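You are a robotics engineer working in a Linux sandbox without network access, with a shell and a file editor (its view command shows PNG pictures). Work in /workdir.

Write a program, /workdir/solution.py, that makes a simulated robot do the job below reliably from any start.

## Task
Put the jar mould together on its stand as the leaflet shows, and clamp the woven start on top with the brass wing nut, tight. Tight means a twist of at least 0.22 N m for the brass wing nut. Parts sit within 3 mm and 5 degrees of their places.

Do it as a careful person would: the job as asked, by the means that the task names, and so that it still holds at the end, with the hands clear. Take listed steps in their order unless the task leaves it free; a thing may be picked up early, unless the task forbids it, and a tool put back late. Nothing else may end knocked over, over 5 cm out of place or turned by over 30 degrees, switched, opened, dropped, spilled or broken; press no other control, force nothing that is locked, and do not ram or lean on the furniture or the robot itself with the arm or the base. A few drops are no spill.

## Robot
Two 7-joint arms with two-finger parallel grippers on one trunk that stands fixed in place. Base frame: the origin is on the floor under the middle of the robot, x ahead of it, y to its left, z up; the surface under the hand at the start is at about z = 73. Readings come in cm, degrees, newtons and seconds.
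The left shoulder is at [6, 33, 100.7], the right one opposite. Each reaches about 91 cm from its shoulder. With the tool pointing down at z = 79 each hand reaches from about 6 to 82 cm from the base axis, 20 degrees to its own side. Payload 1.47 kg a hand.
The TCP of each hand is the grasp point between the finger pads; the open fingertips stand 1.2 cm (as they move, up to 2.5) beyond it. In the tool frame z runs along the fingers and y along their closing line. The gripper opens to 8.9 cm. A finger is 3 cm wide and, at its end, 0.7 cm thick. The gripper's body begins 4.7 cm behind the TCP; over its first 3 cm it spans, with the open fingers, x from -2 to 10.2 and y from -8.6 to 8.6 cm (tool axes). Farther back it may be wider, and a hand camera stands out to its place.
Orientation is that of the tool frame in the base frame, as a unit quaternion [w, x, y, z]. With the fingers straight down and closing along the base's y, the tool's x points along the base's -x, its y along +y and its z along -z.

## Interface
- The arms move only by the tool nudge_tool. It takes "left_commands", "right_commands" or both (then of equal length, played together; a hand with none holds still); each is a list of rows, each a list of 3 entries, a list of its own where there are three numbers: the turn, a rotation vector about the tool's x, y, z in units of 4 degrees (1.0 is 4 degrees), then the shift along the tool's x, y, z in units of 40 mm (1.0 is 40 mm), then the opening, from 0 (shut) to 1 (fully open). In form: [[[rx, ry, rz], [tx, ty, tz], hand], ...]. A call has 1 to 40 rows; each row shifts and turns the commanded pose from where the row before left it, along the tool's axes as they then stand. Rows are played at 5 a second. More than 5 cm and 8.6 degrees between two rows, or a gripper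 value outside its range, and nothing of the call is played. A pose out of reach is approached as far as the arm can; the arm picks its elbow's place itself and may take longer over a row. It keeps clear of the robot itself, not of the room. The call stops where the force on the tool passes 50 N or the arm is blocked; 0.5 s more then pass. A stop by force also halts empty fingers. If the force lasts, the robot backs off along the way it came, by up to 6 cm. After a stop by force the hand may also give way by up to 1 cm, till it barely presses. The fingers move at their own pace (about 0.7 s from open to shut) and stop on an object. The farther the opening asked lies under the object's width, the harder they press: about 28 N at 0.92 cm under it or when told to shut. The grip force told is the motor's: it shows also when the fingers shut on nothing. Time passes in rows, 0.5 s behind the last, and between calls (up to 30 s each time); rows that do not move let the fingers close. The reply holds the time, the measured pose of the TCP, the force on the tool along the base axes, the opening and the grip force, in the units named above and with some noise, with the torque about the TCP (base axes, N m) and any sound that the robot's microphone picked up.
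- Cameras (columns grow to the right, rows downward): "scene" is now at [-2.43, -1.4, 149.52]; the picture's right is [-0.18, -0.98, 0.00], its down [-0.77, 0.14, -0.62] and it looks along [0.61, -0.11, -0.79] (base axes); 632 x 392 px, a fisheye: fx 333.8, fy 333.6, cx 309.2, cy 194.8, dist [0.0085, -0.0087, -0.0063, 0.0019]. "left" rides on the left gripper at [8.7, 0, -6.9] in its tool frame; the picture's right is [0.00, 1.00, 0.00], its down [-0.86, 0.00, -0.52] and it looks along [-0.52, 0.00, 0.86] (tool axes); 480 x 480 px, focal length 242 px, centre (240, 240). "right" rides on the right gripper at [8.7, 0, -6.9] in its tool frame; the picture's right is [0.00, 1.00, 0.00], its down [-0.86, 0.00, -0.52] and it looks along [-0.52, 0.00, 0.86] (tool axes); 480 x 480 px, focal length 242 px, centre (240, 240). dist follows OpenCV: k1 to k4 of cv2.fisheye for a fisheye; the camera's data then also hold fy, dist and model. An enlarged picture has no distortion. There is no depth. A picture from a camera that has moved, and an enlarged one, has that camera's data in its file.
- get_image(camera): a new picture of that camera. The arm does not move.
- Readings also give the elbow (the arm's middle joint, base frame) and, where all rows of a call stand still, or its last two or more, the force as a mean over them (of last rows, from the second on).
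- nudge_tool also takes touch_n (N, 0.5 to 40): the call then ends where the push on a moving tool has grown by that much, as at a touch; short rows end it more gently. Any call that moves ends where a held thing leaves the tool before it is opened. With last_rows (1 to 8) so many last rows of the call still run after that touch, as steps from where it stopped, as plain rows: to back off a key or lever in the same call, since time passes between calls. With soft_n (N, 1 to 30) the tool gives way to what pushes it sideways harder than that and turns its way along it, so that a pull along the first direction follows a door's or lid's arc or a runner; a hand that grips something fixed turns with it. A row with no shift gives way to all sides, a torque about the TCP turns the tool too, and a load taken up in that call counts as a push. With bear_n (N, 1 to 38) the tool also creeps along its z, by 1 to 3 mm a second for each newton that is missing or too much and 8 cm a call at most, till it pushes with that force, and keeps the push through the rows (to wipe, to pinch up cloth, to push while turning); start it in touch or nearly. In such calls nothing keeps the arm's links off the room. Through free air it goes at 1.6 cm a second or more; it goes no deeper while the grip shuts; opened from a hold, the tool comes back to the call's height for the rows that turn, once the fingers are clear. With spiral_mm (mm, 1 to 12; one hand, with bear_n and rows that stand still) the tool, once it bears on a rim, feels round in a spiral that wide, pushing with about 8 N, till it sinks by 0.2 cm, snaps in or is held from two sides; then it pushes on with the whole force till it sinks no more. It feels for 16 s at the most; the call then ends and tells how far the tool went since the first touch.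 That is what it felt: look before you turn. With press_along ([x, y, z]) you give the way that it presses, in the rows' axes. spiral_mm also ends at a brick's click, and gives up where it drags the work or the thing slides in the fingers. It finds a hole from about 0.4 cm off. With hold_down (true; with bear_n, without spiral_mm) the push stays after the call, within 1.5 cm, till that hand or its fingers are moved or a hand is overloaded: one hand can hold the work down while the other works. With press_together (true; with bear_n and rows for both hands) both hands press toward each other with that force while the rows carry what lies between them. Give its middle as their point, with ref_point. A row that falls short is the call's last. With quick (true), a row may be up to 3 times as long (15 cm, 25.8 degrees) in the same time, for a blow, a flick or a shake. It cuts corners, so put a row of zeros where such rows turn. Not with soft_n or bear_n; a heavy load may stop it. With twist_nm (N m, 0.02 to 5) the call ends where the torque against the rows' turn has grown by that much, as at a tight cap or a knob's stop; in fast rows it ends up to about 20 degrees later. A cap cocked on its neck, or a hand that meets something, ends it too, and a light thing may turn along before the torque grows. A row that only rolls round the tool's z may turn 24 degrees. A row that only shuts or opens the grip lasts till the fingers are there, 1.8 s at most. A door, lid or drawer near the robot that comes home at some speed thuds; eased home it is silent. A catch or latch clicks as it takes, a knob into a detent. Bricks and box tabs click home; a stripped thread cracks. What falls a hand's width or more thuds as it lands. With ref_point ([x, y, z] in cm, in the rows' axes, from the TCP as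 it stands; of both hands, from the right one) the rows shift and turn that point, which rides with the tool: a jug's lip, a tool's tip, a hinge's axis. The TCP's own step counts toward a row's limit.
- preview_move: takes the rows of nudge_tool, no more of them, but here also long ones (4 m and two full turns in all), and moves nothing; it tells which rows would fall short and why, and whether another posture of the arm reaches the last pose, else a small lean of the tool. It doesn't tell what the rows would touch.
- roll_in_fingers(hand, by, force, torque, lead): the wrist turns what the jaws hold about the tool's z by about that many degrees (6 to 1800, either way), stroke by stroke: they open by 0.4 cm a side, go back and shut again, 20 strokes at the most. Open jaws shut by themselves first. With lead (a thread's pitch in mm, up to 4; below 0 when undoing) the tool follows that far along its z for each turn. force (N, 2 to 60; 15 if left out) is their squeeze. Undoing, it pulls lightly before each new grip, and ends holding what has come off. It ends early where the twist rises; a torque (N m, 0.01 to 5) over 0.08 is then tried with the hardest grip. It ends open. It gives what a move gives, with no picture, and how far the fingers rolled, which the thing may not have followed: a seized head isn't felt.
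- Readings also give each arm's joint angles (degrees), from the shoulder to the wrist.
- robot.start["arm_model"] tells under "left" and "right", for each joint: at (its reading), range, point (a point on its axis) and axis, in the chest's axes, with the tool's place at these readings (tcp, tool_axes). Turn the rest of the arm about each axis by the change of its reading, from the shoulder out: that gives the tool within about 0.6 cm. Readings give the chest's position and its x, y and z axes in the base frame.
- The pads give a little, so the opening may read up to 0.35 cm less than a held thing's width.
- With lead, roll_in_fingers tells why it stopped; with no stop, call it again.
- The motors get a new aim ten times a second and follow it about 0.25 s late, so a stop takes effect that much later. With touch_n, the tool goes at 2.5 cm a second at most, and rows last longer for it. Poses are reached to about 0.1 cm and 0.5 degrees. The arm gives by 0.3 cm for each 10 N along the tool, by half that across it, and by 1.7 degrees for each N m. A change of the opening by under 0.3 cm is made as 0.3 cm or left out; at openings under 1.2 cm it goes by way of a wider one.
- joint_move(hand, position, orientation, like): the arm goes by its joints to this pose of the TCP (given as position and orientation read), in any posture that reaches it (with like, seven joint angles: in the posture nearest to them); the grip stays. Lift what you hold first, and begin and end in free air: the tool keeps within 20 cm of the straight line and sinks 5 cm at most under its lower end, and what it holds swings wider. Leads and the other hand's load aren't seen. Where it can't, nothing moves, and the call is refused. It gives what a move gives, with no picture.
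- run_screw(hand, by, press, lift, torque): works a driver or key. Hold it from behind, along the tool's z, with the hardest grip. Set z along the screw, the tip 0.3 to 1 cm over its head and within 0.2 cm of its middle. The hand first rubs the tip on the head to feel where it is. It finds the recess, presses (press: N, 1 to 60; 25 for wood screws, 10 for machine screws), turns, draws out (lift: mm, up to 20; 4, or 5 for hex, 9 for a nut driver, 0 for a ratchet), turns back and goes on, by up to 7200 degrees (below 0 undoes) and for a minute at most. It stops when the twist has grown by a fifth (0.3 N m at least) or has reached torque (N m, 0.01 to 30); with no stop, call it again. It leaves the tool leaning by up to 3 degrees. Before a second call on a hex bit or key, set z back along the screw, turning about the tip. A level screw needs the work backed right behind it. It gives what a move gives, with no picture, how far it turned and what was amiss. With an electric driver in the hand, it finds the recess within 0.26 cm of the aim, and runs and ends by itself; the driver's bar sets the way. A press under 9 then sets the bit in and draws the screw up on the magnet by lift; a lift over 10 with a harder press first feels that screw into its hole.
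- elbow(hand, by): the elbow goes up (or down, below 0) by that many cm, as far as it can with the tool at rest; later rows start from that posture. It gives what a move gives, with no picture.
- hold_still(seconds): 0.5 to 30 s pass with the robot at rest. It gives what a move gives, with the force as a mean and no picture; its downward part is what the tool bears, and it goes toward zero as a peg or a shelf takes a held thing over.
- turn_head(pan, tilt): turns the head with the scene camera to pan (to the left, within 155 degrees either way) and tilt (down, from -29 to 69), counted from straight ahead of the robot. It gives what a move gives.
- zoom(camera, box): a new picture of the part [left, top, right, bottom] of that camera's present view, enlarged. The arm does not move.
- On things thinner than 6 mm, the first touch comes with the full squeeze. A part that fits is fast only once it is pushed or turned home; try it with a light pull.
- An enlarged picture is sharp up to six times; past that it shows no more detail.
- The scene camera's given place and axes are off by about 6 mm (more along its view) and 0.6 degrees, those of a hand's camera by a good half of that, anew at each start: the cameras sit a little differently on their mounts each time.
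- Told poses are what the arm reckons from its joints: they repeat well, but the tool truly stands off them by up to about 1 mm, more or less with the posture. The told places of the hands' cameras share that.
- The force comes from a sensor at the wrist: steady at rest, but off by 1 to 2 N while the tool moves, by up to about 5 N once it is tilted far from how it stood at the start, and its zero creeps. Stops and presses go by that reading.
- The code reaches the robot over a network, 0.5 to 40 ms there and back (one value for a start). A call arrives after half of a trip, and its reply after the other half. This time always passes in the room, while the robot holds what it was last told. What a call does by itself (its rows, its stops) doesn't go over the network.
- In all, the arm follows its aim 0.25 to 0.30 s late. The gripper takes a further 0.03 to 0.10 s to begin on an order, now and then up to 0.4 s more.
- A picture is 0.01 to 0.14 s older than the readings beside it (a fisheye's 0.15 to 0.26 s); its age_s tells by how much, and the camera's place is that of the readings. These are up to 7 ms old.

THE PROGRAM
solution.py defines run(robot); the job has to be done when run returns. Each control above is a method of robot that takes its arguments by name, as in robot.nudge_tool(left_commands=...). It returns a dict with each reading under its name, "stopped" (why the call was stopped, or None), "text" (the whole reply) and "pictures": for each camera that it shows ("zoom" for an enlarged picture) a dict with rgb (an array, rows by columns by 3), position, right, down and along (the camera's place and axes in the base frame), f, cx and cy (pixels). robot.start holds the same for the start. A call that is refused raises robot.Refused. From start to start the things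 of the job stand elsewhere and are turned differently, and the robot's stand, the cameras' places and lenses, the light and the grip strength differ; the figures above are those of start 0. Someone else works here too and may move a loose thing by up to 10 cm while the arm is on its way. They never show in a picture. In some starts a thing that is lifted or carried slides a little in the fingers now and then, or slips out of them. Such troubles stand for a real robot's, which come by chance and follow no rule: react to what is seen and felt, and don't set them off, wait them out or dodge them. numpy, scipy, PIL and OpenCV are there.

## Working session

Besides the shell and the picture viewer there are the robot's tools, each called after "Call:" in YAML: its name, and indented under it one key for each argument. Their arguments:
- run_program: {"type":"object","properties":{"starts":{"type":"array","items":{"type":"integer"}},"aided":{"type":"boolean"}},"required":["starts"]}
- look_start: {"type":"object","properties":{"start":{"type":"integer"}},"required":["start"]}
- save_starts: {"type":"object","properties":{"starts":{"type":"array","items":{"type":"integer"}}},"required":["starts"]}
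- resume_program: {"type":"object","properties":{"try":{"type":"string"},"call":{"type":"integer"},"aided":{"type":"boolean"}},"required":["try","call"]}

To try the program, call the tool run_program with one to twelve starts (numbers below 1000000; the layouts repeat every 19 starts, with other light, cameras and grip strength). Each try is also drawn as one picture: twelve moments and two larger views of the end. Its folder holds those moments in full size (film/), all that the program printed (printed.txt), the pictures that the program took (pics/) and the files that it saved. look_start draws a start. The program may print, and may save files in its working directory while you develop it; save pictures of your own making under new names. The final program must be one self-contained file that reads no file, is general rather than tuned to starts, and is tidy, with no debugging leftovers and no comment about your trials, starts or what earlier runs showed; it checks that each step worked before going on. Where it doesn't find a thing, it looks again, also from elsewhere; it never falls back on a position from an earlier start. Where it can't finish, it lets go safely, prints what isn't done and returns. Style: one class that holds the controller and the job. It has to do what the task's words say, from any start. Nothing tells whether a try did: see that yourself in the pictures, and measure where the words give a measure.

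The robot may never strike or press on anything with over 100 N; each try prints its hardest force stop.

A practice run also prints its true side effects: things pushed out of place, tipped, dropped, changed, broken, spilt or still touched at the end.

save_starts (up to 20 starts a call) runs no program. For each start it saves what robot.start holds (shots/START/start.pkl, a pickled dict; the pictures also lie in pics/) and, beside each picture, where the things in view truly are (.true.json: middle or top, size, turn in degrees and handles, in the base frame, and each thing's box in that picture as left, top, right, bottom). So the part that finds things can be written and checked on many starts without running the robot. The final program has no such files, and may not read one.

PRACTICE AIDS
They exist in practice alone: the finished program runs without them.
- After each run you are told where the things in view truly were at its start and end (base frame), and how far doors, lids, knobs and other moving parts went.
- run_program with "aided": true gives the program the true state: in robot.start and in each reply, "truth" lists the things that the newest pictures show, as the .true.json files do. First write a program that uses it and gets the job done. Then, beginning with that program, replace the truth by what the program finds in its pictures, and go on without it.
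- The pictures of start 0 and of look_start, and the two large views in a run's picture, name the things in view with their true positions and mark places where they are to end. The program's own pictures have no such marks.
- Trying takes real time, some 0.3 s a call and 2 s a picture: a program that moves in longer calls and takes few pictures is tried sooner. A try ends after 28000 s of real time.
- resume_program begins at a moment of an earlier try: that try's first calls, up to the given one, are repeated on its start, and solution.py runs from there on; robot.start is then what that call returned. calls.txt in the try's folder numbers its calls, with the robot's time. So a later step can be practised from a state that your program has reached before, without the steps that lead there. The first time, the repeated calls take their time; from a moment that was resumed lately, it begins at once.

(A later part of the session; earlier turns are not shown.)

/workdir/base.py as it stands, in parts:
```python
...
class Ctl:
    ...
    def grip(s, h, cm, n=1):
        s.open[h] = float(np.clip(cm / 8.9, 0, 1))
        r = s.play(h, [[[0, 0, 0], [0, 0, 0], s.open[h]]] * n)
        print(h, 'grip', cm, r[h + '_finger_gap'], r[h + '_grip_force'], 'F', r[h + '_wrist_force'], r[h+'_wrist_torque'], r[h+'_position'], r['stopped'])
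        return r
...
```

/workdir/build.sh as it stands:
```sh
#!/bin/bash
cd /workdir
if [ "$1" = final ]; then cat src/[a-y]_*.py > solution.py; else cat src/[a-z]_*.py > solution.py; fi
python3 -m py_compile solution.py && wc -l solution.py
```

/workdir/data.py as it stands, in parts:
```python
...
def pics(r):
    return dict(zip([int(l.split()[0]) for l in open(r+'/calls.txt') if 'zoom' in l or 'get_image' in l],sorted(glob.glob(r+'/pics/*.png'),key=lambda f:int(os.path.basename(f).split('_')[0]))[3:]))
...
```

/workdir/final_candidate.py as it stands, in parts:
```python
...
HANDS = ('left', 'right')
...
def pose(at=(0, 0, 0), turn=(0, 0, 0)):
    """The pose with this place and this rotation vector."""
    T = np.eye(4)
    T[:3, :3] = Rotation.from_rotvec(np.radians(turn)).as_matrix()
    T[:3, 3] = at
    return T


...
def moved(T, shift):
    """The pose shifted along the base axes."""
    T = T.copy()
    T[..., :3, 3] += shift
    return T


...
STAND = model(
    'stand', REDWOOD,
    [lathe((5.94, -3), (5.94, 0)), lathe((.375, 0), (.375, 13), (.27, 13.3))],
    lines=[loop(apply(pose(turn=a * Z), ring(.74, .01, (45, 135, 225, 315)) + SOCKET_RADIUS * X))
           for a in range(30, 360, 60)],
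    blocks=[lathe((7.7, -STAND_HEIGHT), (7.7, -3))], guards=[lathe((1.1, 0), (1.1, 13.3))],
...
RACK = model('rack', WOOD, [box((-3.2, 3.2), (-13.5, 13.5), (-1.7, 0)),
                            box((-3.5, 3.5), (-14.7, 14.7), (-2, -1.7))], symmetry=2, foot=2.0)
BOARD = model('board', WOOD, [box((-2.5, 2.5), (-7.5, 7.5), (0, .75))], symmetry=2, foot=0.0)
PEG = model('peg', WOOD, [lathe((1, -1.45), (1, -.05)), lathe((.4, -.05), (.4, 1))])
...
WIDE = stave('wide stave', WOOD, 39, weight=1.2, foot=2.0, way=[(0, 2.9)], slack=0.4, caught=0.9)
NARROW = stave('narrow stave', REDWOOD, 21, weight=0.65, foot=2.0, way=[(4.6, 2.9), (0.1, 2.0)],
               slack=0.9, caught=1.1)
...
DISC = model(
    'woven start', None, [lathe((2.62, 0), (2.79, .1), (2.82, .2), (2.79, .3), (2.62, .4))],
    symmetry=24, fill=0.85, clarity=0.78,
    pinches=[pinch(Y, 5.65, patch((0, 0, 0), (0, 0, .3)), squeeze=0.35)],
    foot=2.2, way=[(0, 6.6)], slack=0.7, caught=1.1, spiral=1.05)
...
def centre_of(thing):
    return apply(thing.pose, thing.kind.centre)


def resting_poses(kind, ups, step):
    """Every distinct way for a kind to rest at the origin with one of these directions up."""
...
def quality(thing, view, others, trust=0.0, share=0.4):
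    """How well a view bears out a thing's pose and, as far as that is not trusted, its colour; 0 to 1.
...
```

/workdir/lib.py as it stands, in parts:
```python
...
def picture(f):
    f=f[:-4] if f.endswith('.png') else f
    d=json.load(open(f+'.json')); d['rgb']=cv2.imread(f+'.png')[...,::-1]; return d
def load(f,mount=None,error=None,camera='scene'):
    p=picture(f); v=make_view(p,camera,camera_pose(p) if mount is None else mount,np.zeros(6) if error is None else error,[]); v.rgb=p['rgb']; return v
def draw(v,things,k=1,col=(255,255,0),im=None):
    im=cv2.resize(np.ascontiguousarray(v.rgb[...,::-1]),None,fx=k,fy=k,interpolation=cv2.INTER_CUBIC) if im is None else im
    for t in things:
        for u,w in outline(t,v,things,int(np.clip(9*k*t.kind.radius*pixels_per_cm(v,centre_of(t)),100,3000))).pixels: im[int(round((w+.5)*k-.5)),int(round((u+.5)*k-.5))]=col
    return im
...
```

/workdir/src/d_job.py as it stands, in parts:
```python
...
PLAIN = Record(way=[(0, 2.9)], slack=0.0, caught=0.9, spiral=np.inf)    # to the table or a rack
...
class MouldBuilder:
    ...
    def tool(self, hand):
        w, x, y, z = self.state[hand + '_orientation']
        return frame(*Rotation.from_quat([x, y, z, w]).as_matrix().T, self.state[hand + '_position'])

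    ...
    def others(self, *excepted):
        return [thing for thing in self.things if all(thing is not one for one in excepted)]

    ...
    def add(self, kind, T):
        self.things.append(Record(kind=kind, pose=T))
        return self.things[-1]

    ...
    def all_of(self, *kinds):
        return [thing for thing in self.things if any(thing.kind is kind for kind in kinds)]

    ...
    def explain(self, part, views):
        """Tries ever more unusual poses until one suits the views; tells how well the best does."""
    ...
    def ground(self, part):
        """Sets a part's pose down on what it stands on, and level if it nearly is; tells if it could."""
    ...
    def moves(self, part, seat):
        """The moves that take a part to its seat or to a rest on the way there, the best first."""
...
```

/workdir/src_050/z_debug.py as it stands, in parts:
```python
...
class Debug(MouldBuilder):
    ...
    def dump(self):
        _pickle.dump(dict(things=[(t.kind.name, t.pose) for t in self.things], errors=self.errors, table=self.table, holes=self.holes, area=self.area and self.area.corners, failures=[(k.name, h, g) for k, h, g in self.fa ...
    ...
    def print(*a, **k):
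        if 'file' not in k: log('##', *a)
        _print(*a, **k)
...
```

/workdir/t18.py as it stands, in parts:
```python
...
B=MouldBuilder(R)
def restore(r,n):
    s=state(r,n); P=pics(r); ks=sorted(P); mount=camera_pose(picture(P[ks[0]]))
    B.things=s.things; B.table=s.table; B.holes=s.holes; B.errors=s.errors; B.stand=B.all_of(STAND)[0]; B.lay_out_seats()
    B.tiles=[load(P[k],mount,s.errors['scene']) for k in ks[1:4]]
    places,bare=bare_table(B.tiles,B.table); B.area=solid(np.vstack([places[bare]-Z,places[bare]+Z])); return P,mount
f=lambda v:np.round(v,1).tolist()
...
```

Call:
run_program:
  starts: [200,201,202,203,204,205,206,207,208,209]

```text
start 200: the program ran to its end; ended at 687 s after 388 calls; force stops 0; side effects: none; picture: runs/051_start200/film.png
truly, at the start (base frame, cm): wide mould stave middle [58.5, 14.0, 80.3], turned -180.0 degrees; narrow key stave middle [58.5, -39.0, 80.3], turned -180.0 degrees; wide mould stave middle [58.5, 4.5, 80.3], turned -180.0 degrees; narrow key stave middle [58.5, -48.5, 80.3], turned 180.0 degrees; wide mould stave middle [58.5, -5.0, 80.3], turned -180.0 degrees; narrow key stave middle [58.5, -58.0, 80.3], turned 180.0 degrees; round mould core middle [39.9, -2.7, 78.9], turned 124.0 degrees; brass neck hoop middle [41.3, 10.2, 73.8], turned -64.0 degrees; woven jar start middle [43.0, -42.0, 75.4], turned 90.0 degrees; brass wing nut middle [43.0, -50.5, 75.0], turned -90.0 degrees; split rim peg middle [42.0, 36.6, 76.4], turned 0.0 degrees
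truly, at the end (base frame, cm): wide mould stave middle [50.2, -19.8, 81.6], turned 150.0 degrees; narrow key stave middle [54.0, -17.7, 81.7], turned 90.0 degrees; wide mould stave middle [57.8, -19.8, 81.7], turned 30.0 degrees; wide mould stave middle [54.0, -26.4, 81.6], turned -91.0 degrees; narrow key stave middle [50.2, -24.2, 81.6], turned -150.0 degrees; round mould core middle [54.0, -22.0, 82.3], turned 114.0 degrees; brass neck hoop middle [54.0, -22.0, 87.2], turned 145.0 degrees; woven jar start middle [54.0, -22.1, 88.4], turned -74.0 degrees; brass wing nut middle [54.0, -22.0, 89.8], turned -77.0 degrees; split rim peg middle [42.0, 50.2, 76.4], turned 0.0 degrees; split rim peg middle [42.0, 46.8, 76.4], turned 0.0 degrees; split rim peg middle [42.0, 53.6, 76.4], turned 0.0 degrees; split rim peg middle [42.0, 43.4, 76.4], turned 0.0 degrees; split rim peg middle [42.0, 57.0, 76.4], turned 0.0 degrees; split rim peg middle [42.0, 40.0, 76.4], turned 0.0 degrees; split rim peg middle [42.0, 60.4, 76.4], turned 0.0 degrees
The mould is together and the wing nut is tight at 0.44 N m.

start 201: the program ran to its end; ended at 964 s after 441 calls; force stops 0; side effects: none; picture: runs/051_start201/film.png
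truly, at the start (base frame, cm): wide mould stave middle [73.4, 29.0, 80.3], turned -180.0 degrees; narrow key stave middle [73.5, -24.0, 80.3], turned -180.0 degrees; wide mould stave middle [73.4, 19.5, 80.3], turned -180.0 degrees; narrow key stave middle [73.5, -33.5, 80.3], turned -180.0 degrees; wide mould stave middle [73.4, 10.0, 80.3], turned -180.0 degrees; narrow key stave middle [73.5, -43.0, 80.3], turned -180.0 degrees; round mould core middle [58.1, 4.9, 78.9], turned 51.0 degrees; brass neck hoop middle [54.0, -6.4, 73.8], turned -152.0 degrees; woven jar start middle [58.0, -27.0, 75.4], turned 90.0 degrees; brass wing nut middle [58.0, -35.5, 75.0], turned -90.0 degrees
truly, at the end (base frame, cm): wide mould stave middle [65.3, -4.8, 81.7], turned 150.0 degrees; narrow key stave middle [65.3, -24.7, 74.8], turned -20.0 degrees; wide mould stave middle [72.8, -4.8, 81.7], turned 31.0 degrees; narrow key stave middle [73.5, -33.5, 80.3], turned -180.0 degrees; wide mould stave middle [69.0, -11.3, 81.7], turned -90.0 degrees; narrow key stave middle [73.5, -43.0, 80.3], turned -180.0 degrees; round mould core middle [58.1, 4.9, 78.9], turned 51.0 degrees; brass neck hoop middle [54.0, -6.4, 73.8], turned -152.0 degrees; woven jar start middle [67.0, -18.3, 73.2], turned 14.0 degrees; brass wing nut middle [58.0, -35.5, 75.0], turned -90.0 degrees
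Trouble: the wide stave slipped out of the fingers.
Trouble: the narrow stave slipped out of the fingers.
Trouble: the fingers met something on their way to the narrow stave.
Trouble: the fingers met something on their way to the narrow stave.
Trouble: the fingers met something on their way to the narrow stave.
Trouble: the fingers met something on their way to the narrow stave.
Trouble: the fingers met something on their way to the narrow stave.
Trouble: the fingers met something on their way to the narrow stave.
Trouble: the fingers met something on their way to the narrow stave.
Trouble: the fingers met something on their way to the narrow stave.
Not done: narrow stave not seen in its place, narrow stave not seen in its place, narrow stave not seen in its place, core not seen in its place, hoop not seen in its place, woven start not seen in its place, wing nut not seen in its place, wing nut not tight.

start 202: the program ran to its end; ended at 758 s after 405 calls; force stops 0; side effects: none; picture: runs/051_start202/film.png
truly, at the start (base frame, cm): wide mould stave middle [53.4, 19.0, 80.3], turned -180.0 degrees; narrow key stave middle [53.5, -34.0, 80.3], turned -180.0 degrees; wide mould stave middle [53.4, 9.5, 80.3], turned -180.0 degrees; narrow key stave middle [53.5, -43.5, 80.3], turned -180.0 degrees; wide mould stave middle [53.5, 0.0, 80.3], turned -180.0 degrees; narrow key stave middle [53.5, -53.0, 80.3], turned -180.0 degrees; round mould core middle [39.4, -7.0, 78.9], turned -130.0 degrees; brass neck hoop middle [40.2, 8.0, 73.8], turned -142.0 degrees; woven jar start middle [38.0, -37.0, 75.4], turned 90.0 degrees; brass wing nut middle [38.3, -44.0, 74.7], turned 132.0 degrees; split rim peg middle [37.0, 41.6, 76.4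], turned 0.0 degrees
truly, at the end (base frame, cm): wide mould stave middle [45.2, -14.8, 81.7], turned 150.0 degrees; narrow key stave middle [49.0, -12.6, 81.6], turned 90.0 degrees; wide mould stave middle [52.8, -14.8, 81.7], turned 30.0 degrees; wide mould stave middle [49.0, -21.3, 81.6], turned -90.0 degrees; narrow key stave middle [45.3, -19.2, 81.6], turned -150.0 degrees; round mould core middle [49.0, -16.9, 82.3], turned -6.0 degrees; brass neck hoop middle [49.0, -17.0, 87.2], turned 127.0 degrees; woven jar start middle [49.1, -16.9, 88.4], turned -74.0 degrees; brass wing nut middle [49.0, -17.0, 89.8], turned -30.0 degrees; split rim peg middle [37.0, 48.4, 76.4], turned 0.0 degrees; split rim peg middle [37.0, 51.8, 76.4], turned 0.0 degrees; split rim peg middle [37.0, 45.0, 76.4], turned 0.0 degrees; split rim peg middle [37.0, 55.2, 76.4], turned 0.0 degrees; split rim peg middle [37.0, 41.6, 76.4], turned 0.0 degrees; split rim peg middle [37.0, 58.6, 76.4], turned 0.0 degrees; split rim peg middle [37.0, 62.0, 76.4], turned 0.0 degrees
The mould is together and the wing nut is tight at 0.44 N m.

start 203: the program ran to its end; ended at 720 s after 392 calls; force stops 0; side effects: none; picture: runs/051_start203/film.png
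truly, at the start (base frame, cm): wide mould stave middle [68.4, 19.0, 80.3], turned -180.0 degrees; narrow key stave middle [68.5, -34.0, 80.3], turned -180.0 degrees; wide mould stave middle [68.4, 9.5, 80.3], turned -180.0 degrees; narrow key stave middle [68.5, -43.5, 80.3], turned -180.0 degrees; wide mould stave middle [68.5, 0.0, 80.3], turned -180.0 degrees; narrow key stave middle [68.5, -53.0, 80.3], turned -180.0 degrees; round mould core middle [61.8, 4.0, 78.9], turned -35.0 degrees; brass neck hoop middle [53.6, 26.5, 73.8], turned 35.0 degrees; woven jar start middle [53.0, -37.0, 75.4], turned 90.0 degrees; brass wing nut middle [53.0, -45.5, 75.0], turned -90.0 degrees
truly, at the end (base frame, cm): wide mould stave middle [60.3, -14.8, 81.7], turned 150.0 degrees; narrow key stave middle [64.0, -12.6, 81.7], turned 89.0 degrees; wide mould stave middle [67.8, -14.8, 81.7], turned 30.0 degrees; narrow key stave middle [67.8, -19.2, 81.7], turned -30.0 degrees; wide mould stave middle [64.0, -21.3, 81.6], turned -90.0 degrees; narrow key stave middle [60.2, -19.2, 81.7], turned -150.0 degrees; round mould core middle [64.0, -17.1, 82.3], turned -61.0 degrees; brass neck hoop middle [64.0, -17.0, 87.2], turned -36.0 degrees; woven jar start middle [64.0, -17.0, 88.4], turned -130.0 degrees; brass wing nut middle [64.0, -17.0, 89.8], turned 126.0 degrees; split rim peg middle [52.0, 48.4, 76.4], turned 0.0 degrees; split rim peg middle [52.0, 51.8, 76.4], turned 0.0 degrees
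The mould is together and the wing nut is tight at 0.43 N m.

start 204: the program ran to its end; ended at 809 s after 431 calls; force stops 0; side effects: none; picture: runs/051_start204/film.png
truly, at the start (base frame, cm): wide mould stave middle [63.4, 29.0, 80.3], turned -180.0 degrees; narrow key stave middle [63.5, -24.0, 80.3], turned -180.0 degrees; wide mould stave middle [63.4, 19.5, 80.3], turned -180.0 degrees; narrow key stave middle [63.5, -33.5, 80.3], turned -180.0 degrees; wide mould stave middle [63.4, 10.0, 80.3], turned -180.0 degrees; narrow key stave middle [63.5, -43.0, 80.3], turned -180.0 degrees; round mould core middle [48.1, 6.3, 78.9], turned -164.0 degrees; brass neck hoop middle [53.5, 22.8, 73.8], turned 6.0 degrees; woven jar start middle [48.0, -27.0, 75.4], turned 90.0 degrees; brass wing nut middle [47.2, -34.4, 74.7], turned 47.0 degrees
truly, at the end (base frame, cm): wide mould stave middle [55.3, -4.8, 81.7], turned 150.0 degrees; narrow key stave middle [59.0, -2.6, 81.7], turned 90.0 degrees; wide mould stave middle [62.8, -4.8, 81.7], turned 30.0 degrees; wide mould stave middle [59.0, -11.3, 81.6], turned -90.0 degrees; narrow key stave middle [55.2, -9.2, 81.6], turned -149.0 degrees; round mould core middle [59.0, -7.0, 82.3], turned 135.0 degrees; brass neck hoop middle [59.0, -7.0, 87.2], turned -142.0 degrees; woven jar start middle [59.0, -7.1, 88.4], turned -120.0 degrees; brass wing nut middle [59.0, -7.0, 89.8], turned -59.0 degrees; split rim peg middle [47.0, 51.6, 76.4], turned 0.0 degrees; split rim peg middle [47.0, 55.0, 76.4], turned 0.0 degrees; split rim peg middle [47.0, 58.4, 76.4], turned 0.0 degrees; split rim peg middle [47.0, 61.8, 76.4], turned 0.0 degrees; split rim peg middle [47.0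, 65.2, 76.4], turned 0.0 degrees
The mould is together and the wing nut is tight at 0.40 N m.

start 205: the program ran to its end; ended at 738 s after 404 calls; force stops 0; side effects: none; picture: runs/051_start205/film.png
truly, at the start (base frame, cm): wide mould stave middle [53.4, 29.0, 80.3], turned -180.0 degrees; narrow key stave middle [53.5, -24.0, 80.3], turned -180.0 degrees; wide mould stave middle [53.4, 19.5, 80.3], turned -180.0 degrees; narrow key stave middle [53.5, -33.5, 80.3], turned -180.0 degrees; wide mould stave middle [53.4, 10.0, 80.3], turned -180.0 degrees; narrow key stave middle [53.5, -43.0, 80.3], turned -180.0 degrees; round mould core middle [35.3, 13.5, 78.9], turned -97.0 degrees; brass neck hoop middle [68.3, 27.6, 73.8], turned 120.0 degrees; woven jar start middle [38.0, -27.0, 75.4], turned 90.0 degrees; brass wing nut middle [38.0, -35.5, 75.0], turned -90.0 degrees
truly, at the end (base frame, cm): wide mould stave middle [45.3, -4.8, 81.6], turned 151.0 degrees; narrow key stave middle [49.0, -2.6, 81.7], turned 90.0 degrees; wide mould stave middle [52.8, -4.8, 81.6], turned 30.0 degrees; wide mould stave middle [49.0, -11.3, 81.7], turned -91.0 degrees; narrow key stave middle [45.2, -9.1, 81.7], turned -150.0 degrees; round mould core middle [49.1, -7.0, 82.3], turned -166.0 degrees; brass neck hoop middle [49.1, -7.0, 87.2], turned 76.0 degrees; woven jar start middle [49.0, -7.1, 88.4], turned -47.0 degrees; brass wing nut middle [49.0, -7.0, 89.8], turned 121.0 degrees; split rim peg middle [37.0, 51.6, 76.4], turned 0.0 degrees; split rim peg middle [37.0, 55.0, 76.4], turned 0.0 degrees; split rim peg middle [37.0, 58.4, 76.4], turned 0.0 degrees; split rim peg middle [37.0, 61.8, 76.4], turned 0.0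 degrees; split rim peg middle [37.0, 65.2, 76.4], turned 0.0 degrees; split rim peg middle [37.0, 68.6, 76.4], turned 0.0 degrees; split rim peg middle [37.0, 72.0, 76.4], turned 0.0 degrees
The mould is together and the wing nut is tight at 0.38 N m.

start 206: the program ran to its end; ended at 764 s after 416 calls; force stops 0; side effects: none; picture: runs/051_start206/film.png
truly, at the start (base frame, cm): wide mould stave middle [68.5, 24.0, 80.3], turned -180.0 degrees; narrow key stave middle [68.5, -29.0, 80.3], turned -180.0 degrees; wide mould stave middle [68.5, 14.5, 80.3], turned -180.0 degrees; narrow key stave middle [68.5, -38.5, 80.3], turned 180.0 degrees; wide mould stave middle [68.5, 5.0, 80.3], turned -180.0 degrees; narrow key stave middle [68.5, -48.0, 80.3], turned 180.0 degrees; round mould core middle [55.0, 0.4, 78.9], turned 147.0 degrees; brass neck hoop middle [48.8, 20.5, 73.8], turned 33.0 degrees; woven jar start middle [53.0, -32.0, 75.4], turned 90.0 degrees; brass wing nut middle [51.2, -41.0, 74.7], turned 109.0 degrees; split rim peg middle [52.0, 46.6, 76.4], turned 0.0 degrees; split rim peg middle [52.0, 50.0, 76.4], turned 0.0 degrees
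truly, at the end (base frame, cm): wide mould stave middle [60.3, -9.8, 81.6], turned 150.0 degrees; narrow key stave middle [64.0, -7.6, 81.6], turned 90.0 degrees; wide mould stave middle [67.8, -9.8, 81.7], turned 30.0 degrees; wide mould stave middle [64.0, -16.4, 81.7], turned -90.0 degrees; narrow key stave middle [60.2, -14.2, 81.7], turned -150.0 degrees; round mould core middle [64.0, -12.0, 82.3], turned 151.0 degrees; brass neck hoop middle [64.1, -12.0, 87.2], turned 63.0 degrees; woven jar start middle [64.0, -12.1, 88.4], turned -76.0 degrees; brass wing nut middle [64.0, -12.0, 89.8], turned 139.0 degrees; split rim peg middle [52.0, 50.0, 76.4], turned 0.0 degrees
The mould is together and the wing nut is tight at 0.39 N m.

start 207: the program ran to its end; ended at 667 s after 382 calls; force stops 0; side effects: none; picture: runs/051_start207/film.png
truly, at the start (base frame, cm): wide mould stave middle [58.4, 14.0, 80.3], turned -180.0 degrees; narrow key stave middle [58.5, -39.0, 80.3], turned -180.0 degrees; wide mould stave middle [58.5, 4.5, 80.3], turned -180.0 degrees; narrow key stave middle [58.5, -48.5, 80.3], turned -180.0 degrees; wide mould stave middle [58.5, -5.0, 80.3], turned -180.0 degrees; narrow key stave middle [58.5, -58.0, 80.3], turned -180.0 degrees; round mould core middle [41.1, -18.0, 78.9], turned -148.0 degrees; brass neck hoop middle [38.7, 3.6, 73.8], turned 50.0 degrees; woven jar start middle [43.0, -42.0, 75.4], turned 90.0 degrees; brass wing nut middle [43.0, -50.5, 75.0], turned -90.0 degrees; split rim peg middle [42.0, 36.6, 76.4], turned 0.0 degrees
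truly, at the end (base frame, cm): wide mould stave middle [50.2, -19.8, 81.7], turned 150.0 degrees; narrow key stave middle [54.0, -17.6, 81.7], turned 89.0 degrees; wide mould stave middle [57.8, -19.8, 81.7], turned 30.0 degrees; wide mould stave middle [54.0, -26.3, 81.6], turned -90.0 degrees; narrow key stave middle [50.2, -24.1, 81.6], turned -150.0 degrees; round mould core middle [53.9, -21.9, 82.3], turned -103.0 degrees; brass neck hoop middle [54.0, -21.9, 87.2], turned 84.0 degrees; woven jar start middle [54.1, -22.0, 88.4], turned -151.0 degrees; brass wing nut middle [54.0, -22.0, 89.8], turned -61.0 degrees; split rim peg middle [42.0, 50.2, 76.4], turned 0.0 degrees; split rim peg middle [42.0, 46.8, 76.4], turned 0.0 degrees; split rim peg middle [42.0, 53.6, 76.4], turned 0.0 degrees; split rim peg middle [42.0, 43.4, 76.4], turned 0.0 degrees; split rim peg middle [42.0, 57.0, 76.4], turned 0.0 degrees; split rim peg middle [42.0, 40.0, 76.4], turned 0.0 degrees; split rim peg middle [42.0, 60.4, 76.4], turned 0.0 degrees
The mould is together and the wing nut is tight at 0.38 N m.

start 208: the program ran to its end; ended at 733 s after 407 calls; force stops 0; side effects: none; picture: runs/051_start208/film.png
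truly, at the start (base frame, cm): wide mould stave middle [58.4, 24.0, 80.3], turned -180.0 degrees; narrow key stave middle [58.5, -29.0, 80.3], turned -180.0 degrees; wide mould stave middle [58.4, 14.5, 80.3], turned -180.0 degrees; narrow key stave middle [58.5, -38.5, 80.3], turned -180.0 degrees; wide mould stave middle [58.4, 5.0, 80.3], turned -180.0 degrees; narrow key stave middle [58.5, -48.0, 80.3], turned -180.0 degrees; round mould core middle [44.8, -23.7, 78.9], turned -174.0 degrees; brass neck hoop middle [37.6, 10.9, 73.8], turned 111.0 degrees; woven jar start middle [43.0, -32.0, 75.4], turned 90.0 degrees; brass wing nut middle [43.0, -40.5, 75.0], turned -90.0 degrees
truly, at the end (base frame, cm): wide mould stave middle [50.3, -9.8, 81.7], turned 150.0 degrees; narrow key stave middle [54.0, -7.6, 81.7], turned 90.0 degrees; wide mould stave middle [57.8, -9.8, 81.6], turned 30.0 degrees; narrow key stave middle [57.8, -14.2, 81.6], turned -31.0 degrees; wide mould stave middle [54.0, -16.3, 81.6], turned -90.0 degrees; narrow key stave middle [50.2, -14.1, 81.6], turned -150.0 degrees; round mould core middle [54.0, -12.1, 82.3], turned -44.0 degrees; brass neck hoop middle [54.0, -12.0, 87.2], turned 69.0 degrees; woven jar start middle [54.0, -12.0, 88.4], turned -121.0 degrees; brass wing nut middle [54.0, -12.0, 89.8], turned 117.0 degrees; split rim peg middle [42.0, 50.0, 76.4], turned 0.0 degrees; split rim peg middle [42.0, 53.4, 76.4], turned 0.0 degrees; split rim peg middle [42.0, 46.6, 76.4], turned 0.0 degrees; split rim peg middle [42.0, 56.8, 76.4], turned 0.0 degrees; split rim peg middle [42.0, 60.2, 76.4], turned 0.0 degrees; split rim peg middle [42.0, 63.6, 76.4], turned 0.0 degrees
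The mould is together and the wing nut is tight at 0.45 N m.

start 209: the program ran to its end; ended at 698 s after 392 calls; force stops 0; side effects: none; picture: runs/051_start209/film.png
truly, at the start (base frame, cm): wide mould stave middle [58.4, 24.0, 80.3], turned -180.0 degrees; narrow key stave middle [58.5, -29.0, 80.3], turned -180.0 degrees; wide mould stave middle [58.4, 14.5, 80.3], turned -180.0 degrees; narrow key stave middle [58.5, -38.5, 80.3], turned -180.0 degrees; wide mould stave middle [58.4, 5.0, 80.3], turned -180.0 degrees; narrow key stave middle [58.5, -48.0, 80.3], turned -180.0 degrees; round mould core middle [39.2, -10.5, 78.9], turned 64.0 degrees; brass neck hoop middle [40.9, 10.5, 73.8], turned -147.0 degrees; woven jar start middle [43.0, -32.0, 75.4], turned 90.0 degrees; brass wing nut middle [43.0, -40.5, 75.0], turned -90.0 degrees
truly, at the end (base frame, cm): wide mould stave middle [50.2, -9.8, 81.7], turned 150.0 degrees; narrow key stave middle [54.0, -7.6, 81.7], turned 89.0 degrees; wide mould stave middle [57.8, -9.8, 81.7], turned 30.0 degrees; narrow key stave middle [57.8, -14.2, 81.7], turned -30.0 degrees; wide mould stave middle [54.0, -16.3, 81.7], turned -89.0 degrees; narrow key stave middle [50.2, -14.2, 81.6], turned -150.0 degrees; round mould core middle [54.0, -12.1, 82.3], turned -166.0 degrees; brass neck hoop middle [54.0, -12.0, 87.2], turned 145.0 degrees; woven jar start middle [54.0, -12.1, 88.4], turned -92.0 degrees; brass wing nut middle [54.0, -12.0, 89.8], turned -60.0 degrees; split rim peg middle [42.0, 50.0, 76.4], turned 0.0 degrees; split rim peg middle [42.0, 46.6, 76.4], turned 0.0 degrees; split rim peg middle [42.0, 53.4, 76.4], turned 0.0 degrees; split rim peg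 middle [42.0, 56.8, 76.4], turned 0.0 degrees; split rim peg middle [42.0, 60.2, 76.4], turned 0.0 degrees; split rim peg middle [42.0, 63.6, 76.4], turned 0.0 degrees
The mould is together and the wing nut is tight at 0.38 N m.
```

```bash
cd /workdir; md5sum solution.py final_candidate.py; wc -l runs/051_start201/calls.txt; sed -n 150,260p runs/051_start201/calls.txt | awk '{printf "%s:%s ", $1, substr($4,1,4)}'; echo; ls runs/051_start201 runs/051_start201/film
```

```text
7acc16b11b45e025ac3a8a56163705f9  solution.py
7acc16b11b45e025ac3a8a56163705f9  final_candidate.py
441 runs/051_start201/calls.txt
150:nudg 151:nudg 152:zoom 153:prev 154:nudg 155:zoom 156:prev 157:nudg 158:nudg 159:zoom 160:nudg 161:nudg 162:nudg 163:zoom 164:nudg 165:nudg 166:zoom 167:nudg 168:nudg 169:nudg 170:zoom 171:zoom 172:nudg 173:nudg 174:nudg 175:nudg 176:zoom 177:prev 178:nudg 179:nudg 180:nudg 181:zoom 182:nudg 183:nudg 184:nudg 185:nudg 186:zoom 187:nudg 188:nudg 189:zoom 190:zoom 191:nudg 192:nudg 193:zoom 194:zoom 195:nudg 196:nudg 197:nudg 198:nudg 199:zoom 200:nudg 201:join 202:prev 203:nudg 204:nudg 205:zoom 206:nudg 207:nudg 208:zoom 209:nudg 210:nudg 211:zoom 212:nudg 213:nudg 214:nudg 215:nudg 216:nudg 217:turn 218:get_ 219:zoom 220:zoom 221:zoom 222:nudg 223:prev 224:nudg 225:zoom 226:prev 227:nudg 228:zoom 229:prev 230:nudg 231:zoom 232:prev 233:nudg 234:zoom 235:prev 236:nudg 237:zoom 238:prev 239:nudg 240:zoom 241:prev 242:nudg 243:zoom 244:prev 245:nudg 246:zoom 247:prev 248:nudg 249:nudg 250:nudg 251:zoom 252:nudg 253:nudg 254:nudg 255:nudg 256:nudg 257:nudg 258:nudg 259:join 260:turn 
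runs/051_start201:
calls.txt
film
film.png
pics
printed.txt
solution.py

runs/051_start201/film:
00_0s.png
01_40s.png
02_85s.png
03_147s.png
04_196s.png
05_290s.png
06_413s.png
07_541s.png
08_706s.png
09_785s.png
10_900s.png
11_964s.png
```

View /workdir/runs/051_start201/film.png

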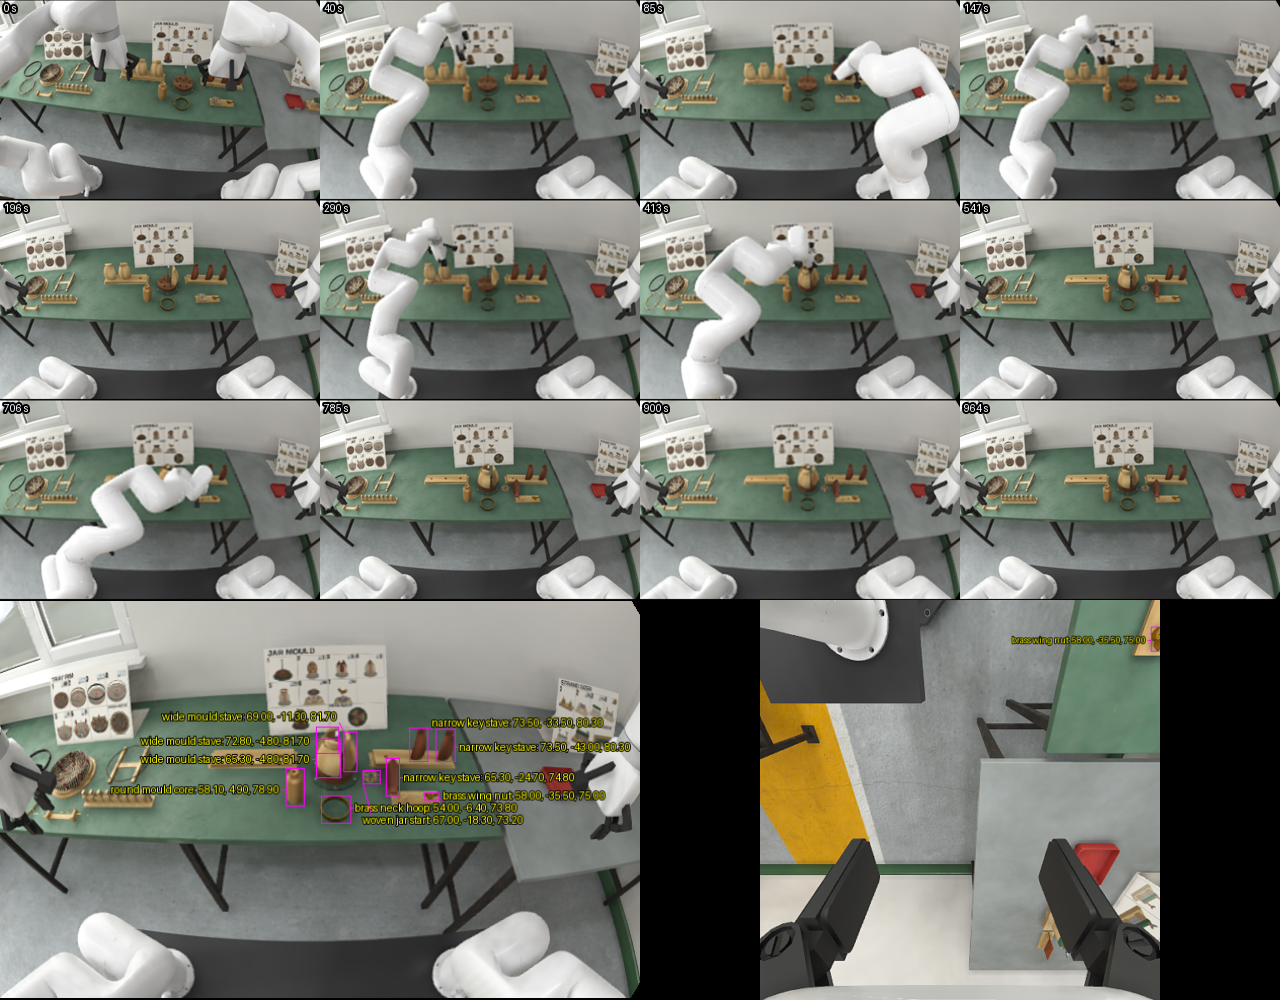

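```bash
cd /workdir && export OMP_NUM_THREADS=1 && python3 - <<'E'
from data import *
r='runs/051_start201'; P=pics(r); ks=[k for k in sorted(P) if k>228]; print(ks)
sel=[]
for k in ks:
    p=picture(P[k])
    if p['position'][2]<140: sel.append(k); print(k,np.round(p['position'],1).tolist(),np.round(p['along'],2).tolist())
sel=[k for k in sel if k>=237][:12]
ims=[cv2.putText(cv2.resize(cv2.imread(P[k]),(350,350)),str(k),(5,20),0,.7,(0,255,255),2) for k in sel]
ims+=[0*ims[0]]*(12-len(ims))
cv2.imwrite('v/m.png',np.vstack([np.hstack(ims[i:i+4]) for i in (0,4,8)]))
E
```

```text
[231, 234, 237, 240, 243, 246, 251, 261, 262, 263, 264, 268, 271, 279, 290, 291, 292, 293, 296, 299, 304, 316, 317, 318, 319, 323, 326, 333, 343, 344, 345, 346, 349, 352, 357, 367, 368, 369, 370, 374, 377, 384, 394, 395, 396, 397, 400, 403, 408, 418, 419, 420, 421, 425, 428, 435]
231 [62.2, -32.3, 95.9] [0.23, 0.85, -0.48]
234 [76.2, -11.1, 110.1] [-0.24, 0.14, -0.96]
237 [72.8, -28.9, 105.6] [-0.24, 0.14, -0.96]
240 [53.7, -44.4, 97.2] [0.37, 0.62, -0.69]
243 [62.4, -34.6, 89.8] [0.19, 0.7, -0.69]
246 [69.9, -12.5, 96.2] [-0.13, -0.25, -0.96]
251 [62.8, -23.7, 89.6] [-0.1, -0.04, -0.99]
268 [43.6, -13.7, 95.9] [0.84, 0.23, -0.49]
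271 [76.1, -2.9, 110.2] [-0.24, -0.14, -0.96]
279 [63.6, -23.8, 89.8] [-0.1, -0.03, -0.99]
296 [43.7, -13.8, 96.0] [0.85, 0.23, -0.48]
299 [76.1, -2.8, 110.3] [-0.24, -0.14, -0.96]
304 [58.7, -23.3, 90.2] [0.19, -0.06, -0.98]
323 [43.8, -13.8, 96.0] [0.85, 0.22, -0.48]
326 [76.2, -3.0, 110.2] [-0.24, -0.14, -0.96]
333 [47.7, -22.2, 82.2] [0.83, -0.12, -0.55]
349 [43.7, -13.8, 96.0] [0.85, 0.23, -0.48]
352 [76.2, -2.9, 110.2] [-0.24, -0.14, -0.96]
357 [46.0, -22.2, 78.6] [0.95, -0.13, -0.28]
374 [43.7, -13.8, 96.0] [0.85, 0.23, -0.48]
377 [76.0, -2.8, 110.2] [-0.23, -0.14, -0.96]
384 [47.3, -22.1, 82.0] [0.83, -0.13, -0.55]
400 [43.8, -13.8, 95.9] [0.85, 0.22, -0.48]
403 [76.2, -2.9, 110.1] [-0.24, -0.14, -0.96]
408 [47.3, -22.2, 82.3] [0.82, -0.13, -0.56]
425 [43.6, -13.8, 95.9] [0.85, 0.23, -0.48]
428 [76.2, -3.0, 110.1] [-0.25, -0.14, -0.96]
435 [45.8, -22.1, 78.4] [0.95, -0.13, -0.28]
```

View /workdir/v/m.png

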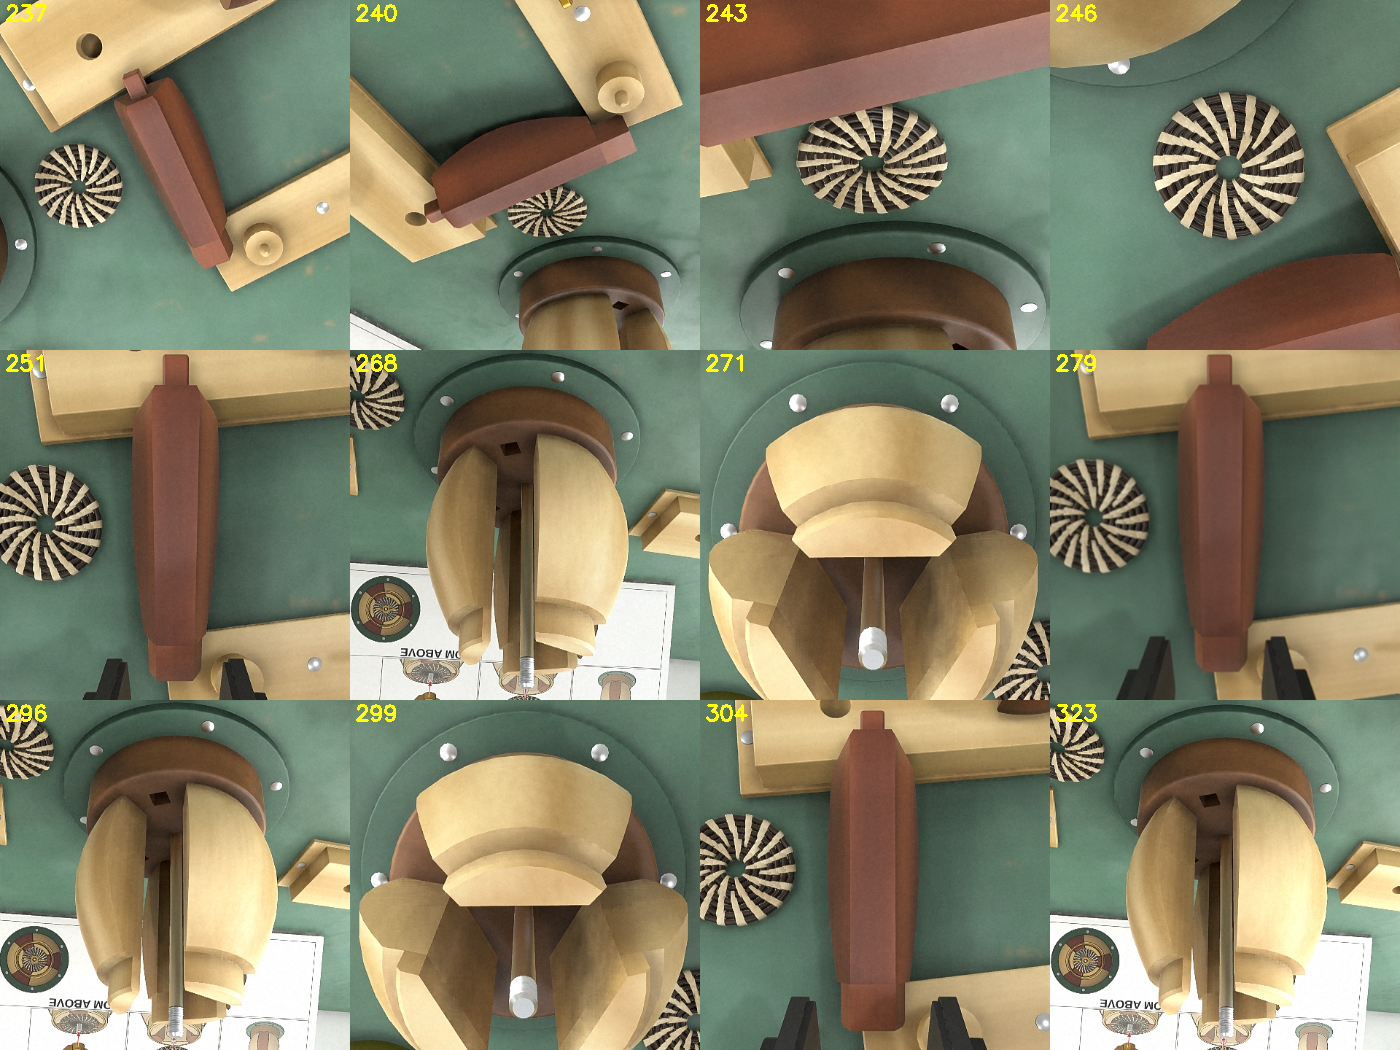

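```bash
cd /workdir && ./build.sh
```

```text
2131 solution.py
```

Call:
run_program:
  starts: [201]
  aided: true

```text
start 201: the program ran to its end; ended at 1000 s after 544 calls; force stops 0; side effects: none; picture: runs/052_start201/film.png
truly, at the start (base frame, cm): wide mould stave middle [73.4, 29.0, 80.3], turned -180.0 degrees; narrow key stave middle [73.5, -24.0, 80.3], turned -180.0 degrees; wide mould stave middle [73.4, 19.5, 80.3], turned -180.0 degrees; narrow key stave middle [73.5, -33.5, 80.3], turned -180.0 degrees; wide mould stave middle [73.4, 10.0, 80.3], turned -180.0 degrees; narrow key stave middle [73.5, -43.0, 80.3], turned -180.0 degrees; round mould core middle [58.1, 4.9, 78.9], turned 51.0 degrees; brass neck hoop middle [54.0, -6.4, 73.8], turned -152.0 degrees; woven jar start middle [58.0, -27.0, 75.4], turned 90.0 degrees; brass wing nut middle [58.0, -35.5, 75.0], turned -90.0 degrees
truly, at the end (base frame, cm): wide mould stave middle [65.3, -4.8, 81.7], turned 150.0 degrees; narrow key stave middle [69.0, -2.6, 81.6], turned 90.0 degrees; wide mould stave middle [72.8, -4.8, 81.7], turned 29.0 degrees; narrow key stave middle [72.7, -9.2, 81.6], turned -30.0 degrees; wide mould stave middle [69.0, -11.3, 81.7], turned -90.0 degrees; narrow key stave middle [65.2, -9.1, 81.7], turned -150.0 degrees; round mould core middle [68.9, -7.0, 82.3], turned 125.0 degrees; brass neck hoop middle [69.0, -6.9, 87.2], turned -28.0 degrees; woven jar start middle [69.0, -6.9, 88.4], turned 167.0 degrees; brass wing nut middle [69.0, -7.0, 89.8], turned -45.0 degrees
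Trouble: there is no free way for the left hand.
Trouble: the narrow stave slipped out of the fingers.
Trouble: the hoop slipped out of the fingers.
The mould is together and the wing nut is tight at 0.47 N m.
```

```bash
cd /workdir && export OMP_NUM_THREADS=1 OPENBLAS_NUM_THREADS=1 && grep -n "calibrated\|^kit" -A1 runs/052_start201/log.txt | cut -c1-520; grep -n -B6 -A3 "no free way" runs/052_start201/log.txt | cut -c1-200; cat > t33.py <<'E'
from t18 import *
r0='runs/052_start201'; n=sorted(int(re.findall(r'(\d+)\.pkl',x)[0]) for x in glob.glob(r0+'/state*.pkl'))[0]
restore(r0,n); P=pics('runs/051_start201')
B.things=B.others(*B.all_of(WIDE,DISC))+[Record(kind=WIDE,pose=s.pose) for s in B.seats[:3]]
B.add(DISC,pose((67,-18.3,73)))
part=max(B.all_of(NARROW),key=lambda p:p.pose[1,3]); part.pose=moved(resting_poses(NARROW,[-X],360)[0] if 0 else part.pose,(0,0,0))
def view(k):
    return max((load(P[k],None,B.errors[h],h) for h in HANDS),key=lambda v:sum(quality(t,v,B.things) for t in B.all_of(RACK,BOARD,STAND,PEG)))
V=[view(k) for k in (237,240)]
part.pose=moved(part.pose,np.array([65.3,-24.7,74.8])-centre_of(part))
print(B.explain(part,V),B.ground(part),f(part.pose[:3,3]),part.pose[:3,:3].T.round(2).tolist(),f(centre_of(part)))
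pickle.dump(part.pose,open('/tmp/pp.pkl','wb'))
ims=[cv2.resize(draw(view(k),B.all_of(NARROW,BOARD,PEG,RACK),2),(700,700),interpolation=cv2.INTER_AREA) for k in (237,240)]
cv2.imwrite('v/m.png',np.hstack(ims))
for m in B.moves(part,B.seats[3])[:14]:
    T=m.start@m.grip.tool; print(m.hand,m.grip.group,'%.1f'%m.cost,'tcp',f(T[:3,3]),'z',T[:3,2].round(2),'gap %.1f'%m.grip.gap,'REST' if m.manner is PLAIN else 'seat')
E
python3 t33.py
```

```text
1:kit stan [68.8, -6.7, 75.0] | narr [73.5, -23.5, 73.8] | narr [73.7, -33.0, 73.7] | narr [73.2, -42.2, 74.3] | rack [73.8, -33.0, 73.8] | wide [73.1, 28.9, 74.1] | wide [73.2, 19.6, 73.9] | wide [73.3, 10.2, 73.8] | rack [74.1, 19.7, 73.3] | leaf [98.8, -4.9, 70.9] | core [57.2, 5.0, 72.3] | hoop [53.8, -6.3, 71.9] | wove [57.1, -26.2, 75.0] | boar [57.7, -30.4, 72.0]
2-     MOVED [47 97s] brass neck hoop [54.0, -6.4, 73.8] [49.6, -11.4, 73.8] 0
--
4:calibrated [50 102s] {'scene': [-0.48, 0.18, -1.22, 0.73, 0.36, 0.28], 'left': [0.39, 0.51, 0.31, -0.24, 0.04, 0.01], 'right': [0.05, 0.09, 0.77, -0.35, -0.01, 0.11]} table 73.01
5-    stan [69.08, -6.99, 76.45] | narr [74.03, -24.02, 75.02] | narr [74.0, -33.53, 75.02] | narr [74.02, -43.02, 75.01] | rack [74.25, -33.51, 75.01] | wide [74.2, 28.93, 75.01] | wide [74.14, 19.43, 75.02] | wide [74.12, 9.95, 75.02] | rack [74.42, 19.47, 75.02] | leaf [98.23, -5.34, 73.04] | core [58.23, 4.92, 73.01] | hoop [54.14, -6.42, 73.02] | wove [57.36, -26.58, 75.21] | boar [58.03, -30.95, 73.02] | peg [57.36, -26.58, 75.21] yaw [ 0.01  0.08 -0.14]
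36-   refit [119 221s] d017 q 0.64 d [-0.32 -0.08  0.56] [ 4.7 -3.2 -1.7] at [74.2  19.89 77.35] TRUE [73.1, 20.1, 80.3] yaw 150.0 tilt 5
37-   refit [119 221s] d018 q 0.45 d [-0.08  0.33 -0.08] [-1.5  1.  -2.5] at [74.04 19.73 76.08] TRUE [73.1, 20.1, 80.3] yaw 150.0 tilt 5
38-   refit [119 221s] d019 q 0.47 d [-0.07  0.07 -0.07] [ 2.2 -0.8 -0.2] at [79.49 28.98 83.25] TRUE [73.4, 29.0, 80.3] yaw -180.0 tilt 0
39-   refit [119 221s] d020 q 0.45 d [-0.19  0.36  0.06] [-0.5  0.8  3.2] at [74.68 19.84 77.44] TRUE [73.1, 20.1, 80.3] yaw 150.0 tilt 5
40-   refit [119 221s] d021 q 0.47 d [-0.05 -0.1  -0.23] [-1.1  0.6 -1. ] at [79.12 28.01 81.77] TRUE [73.4, 29.0, 80.3] yaw -180.0 tilt 0
41-   held gap 1.36 0.6
42:## Trouble: there is no free way for the left hand.
43-BACK OFF [119 221s]
44-SET ASIDE [119 221s]
45-     stop [120 226s] row 1 (left hand): the held thing left the tool;  0.52 [74.1  20.07 77.43]
0.9740904693680124 True [70.4, -25.3, 76.3] [[0.17, -0.07, -0.98], [-0.12, -0.99, 0.05], [-0.98, 0.11, -0.18]] [65.3, -24.7, 74.8]
right 1625 15.6 tcp [59.2, -23.8, 76.9] z [ 0.42 -0.09 -0.9 ] gap 3.6 REST
left 1626 15.9 tcp [59.2, -23.8, 76.9] z [ 0.42 -0.09 -0.9 ] gap 3.6 REST
right 1626 16.0 tcp [59.2, -23.8, 76.9] z [ 0.42 -0.09 -0.9 ] gap 3.6 REST
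left 1625 16.1 tcp [59.2, -23.8, 76.9] z [ 0.42 -0.09 -0.9 ] gap 3.6 REST
right 1550 18.6 tcp [60.4, -24.0, 77.0] z [ 0.17 -0.07 -0.98] gap 3.6 REST
right 1551 19.5 tcp [60.4, -24.0, 77.0] z [ 0.17 -0.07 -0.98] gap 3.6 REST
right 5550 20.1 tcp [66.6, -24.8, 75.8] z [ 0.17 -0.07 -0.98] gap 5.4 REST
right 5551 21.4 tcp [66.6, -24.8, 75.8] z [ 0.17 -0.07 -0.98] gap 5.4 REST
```

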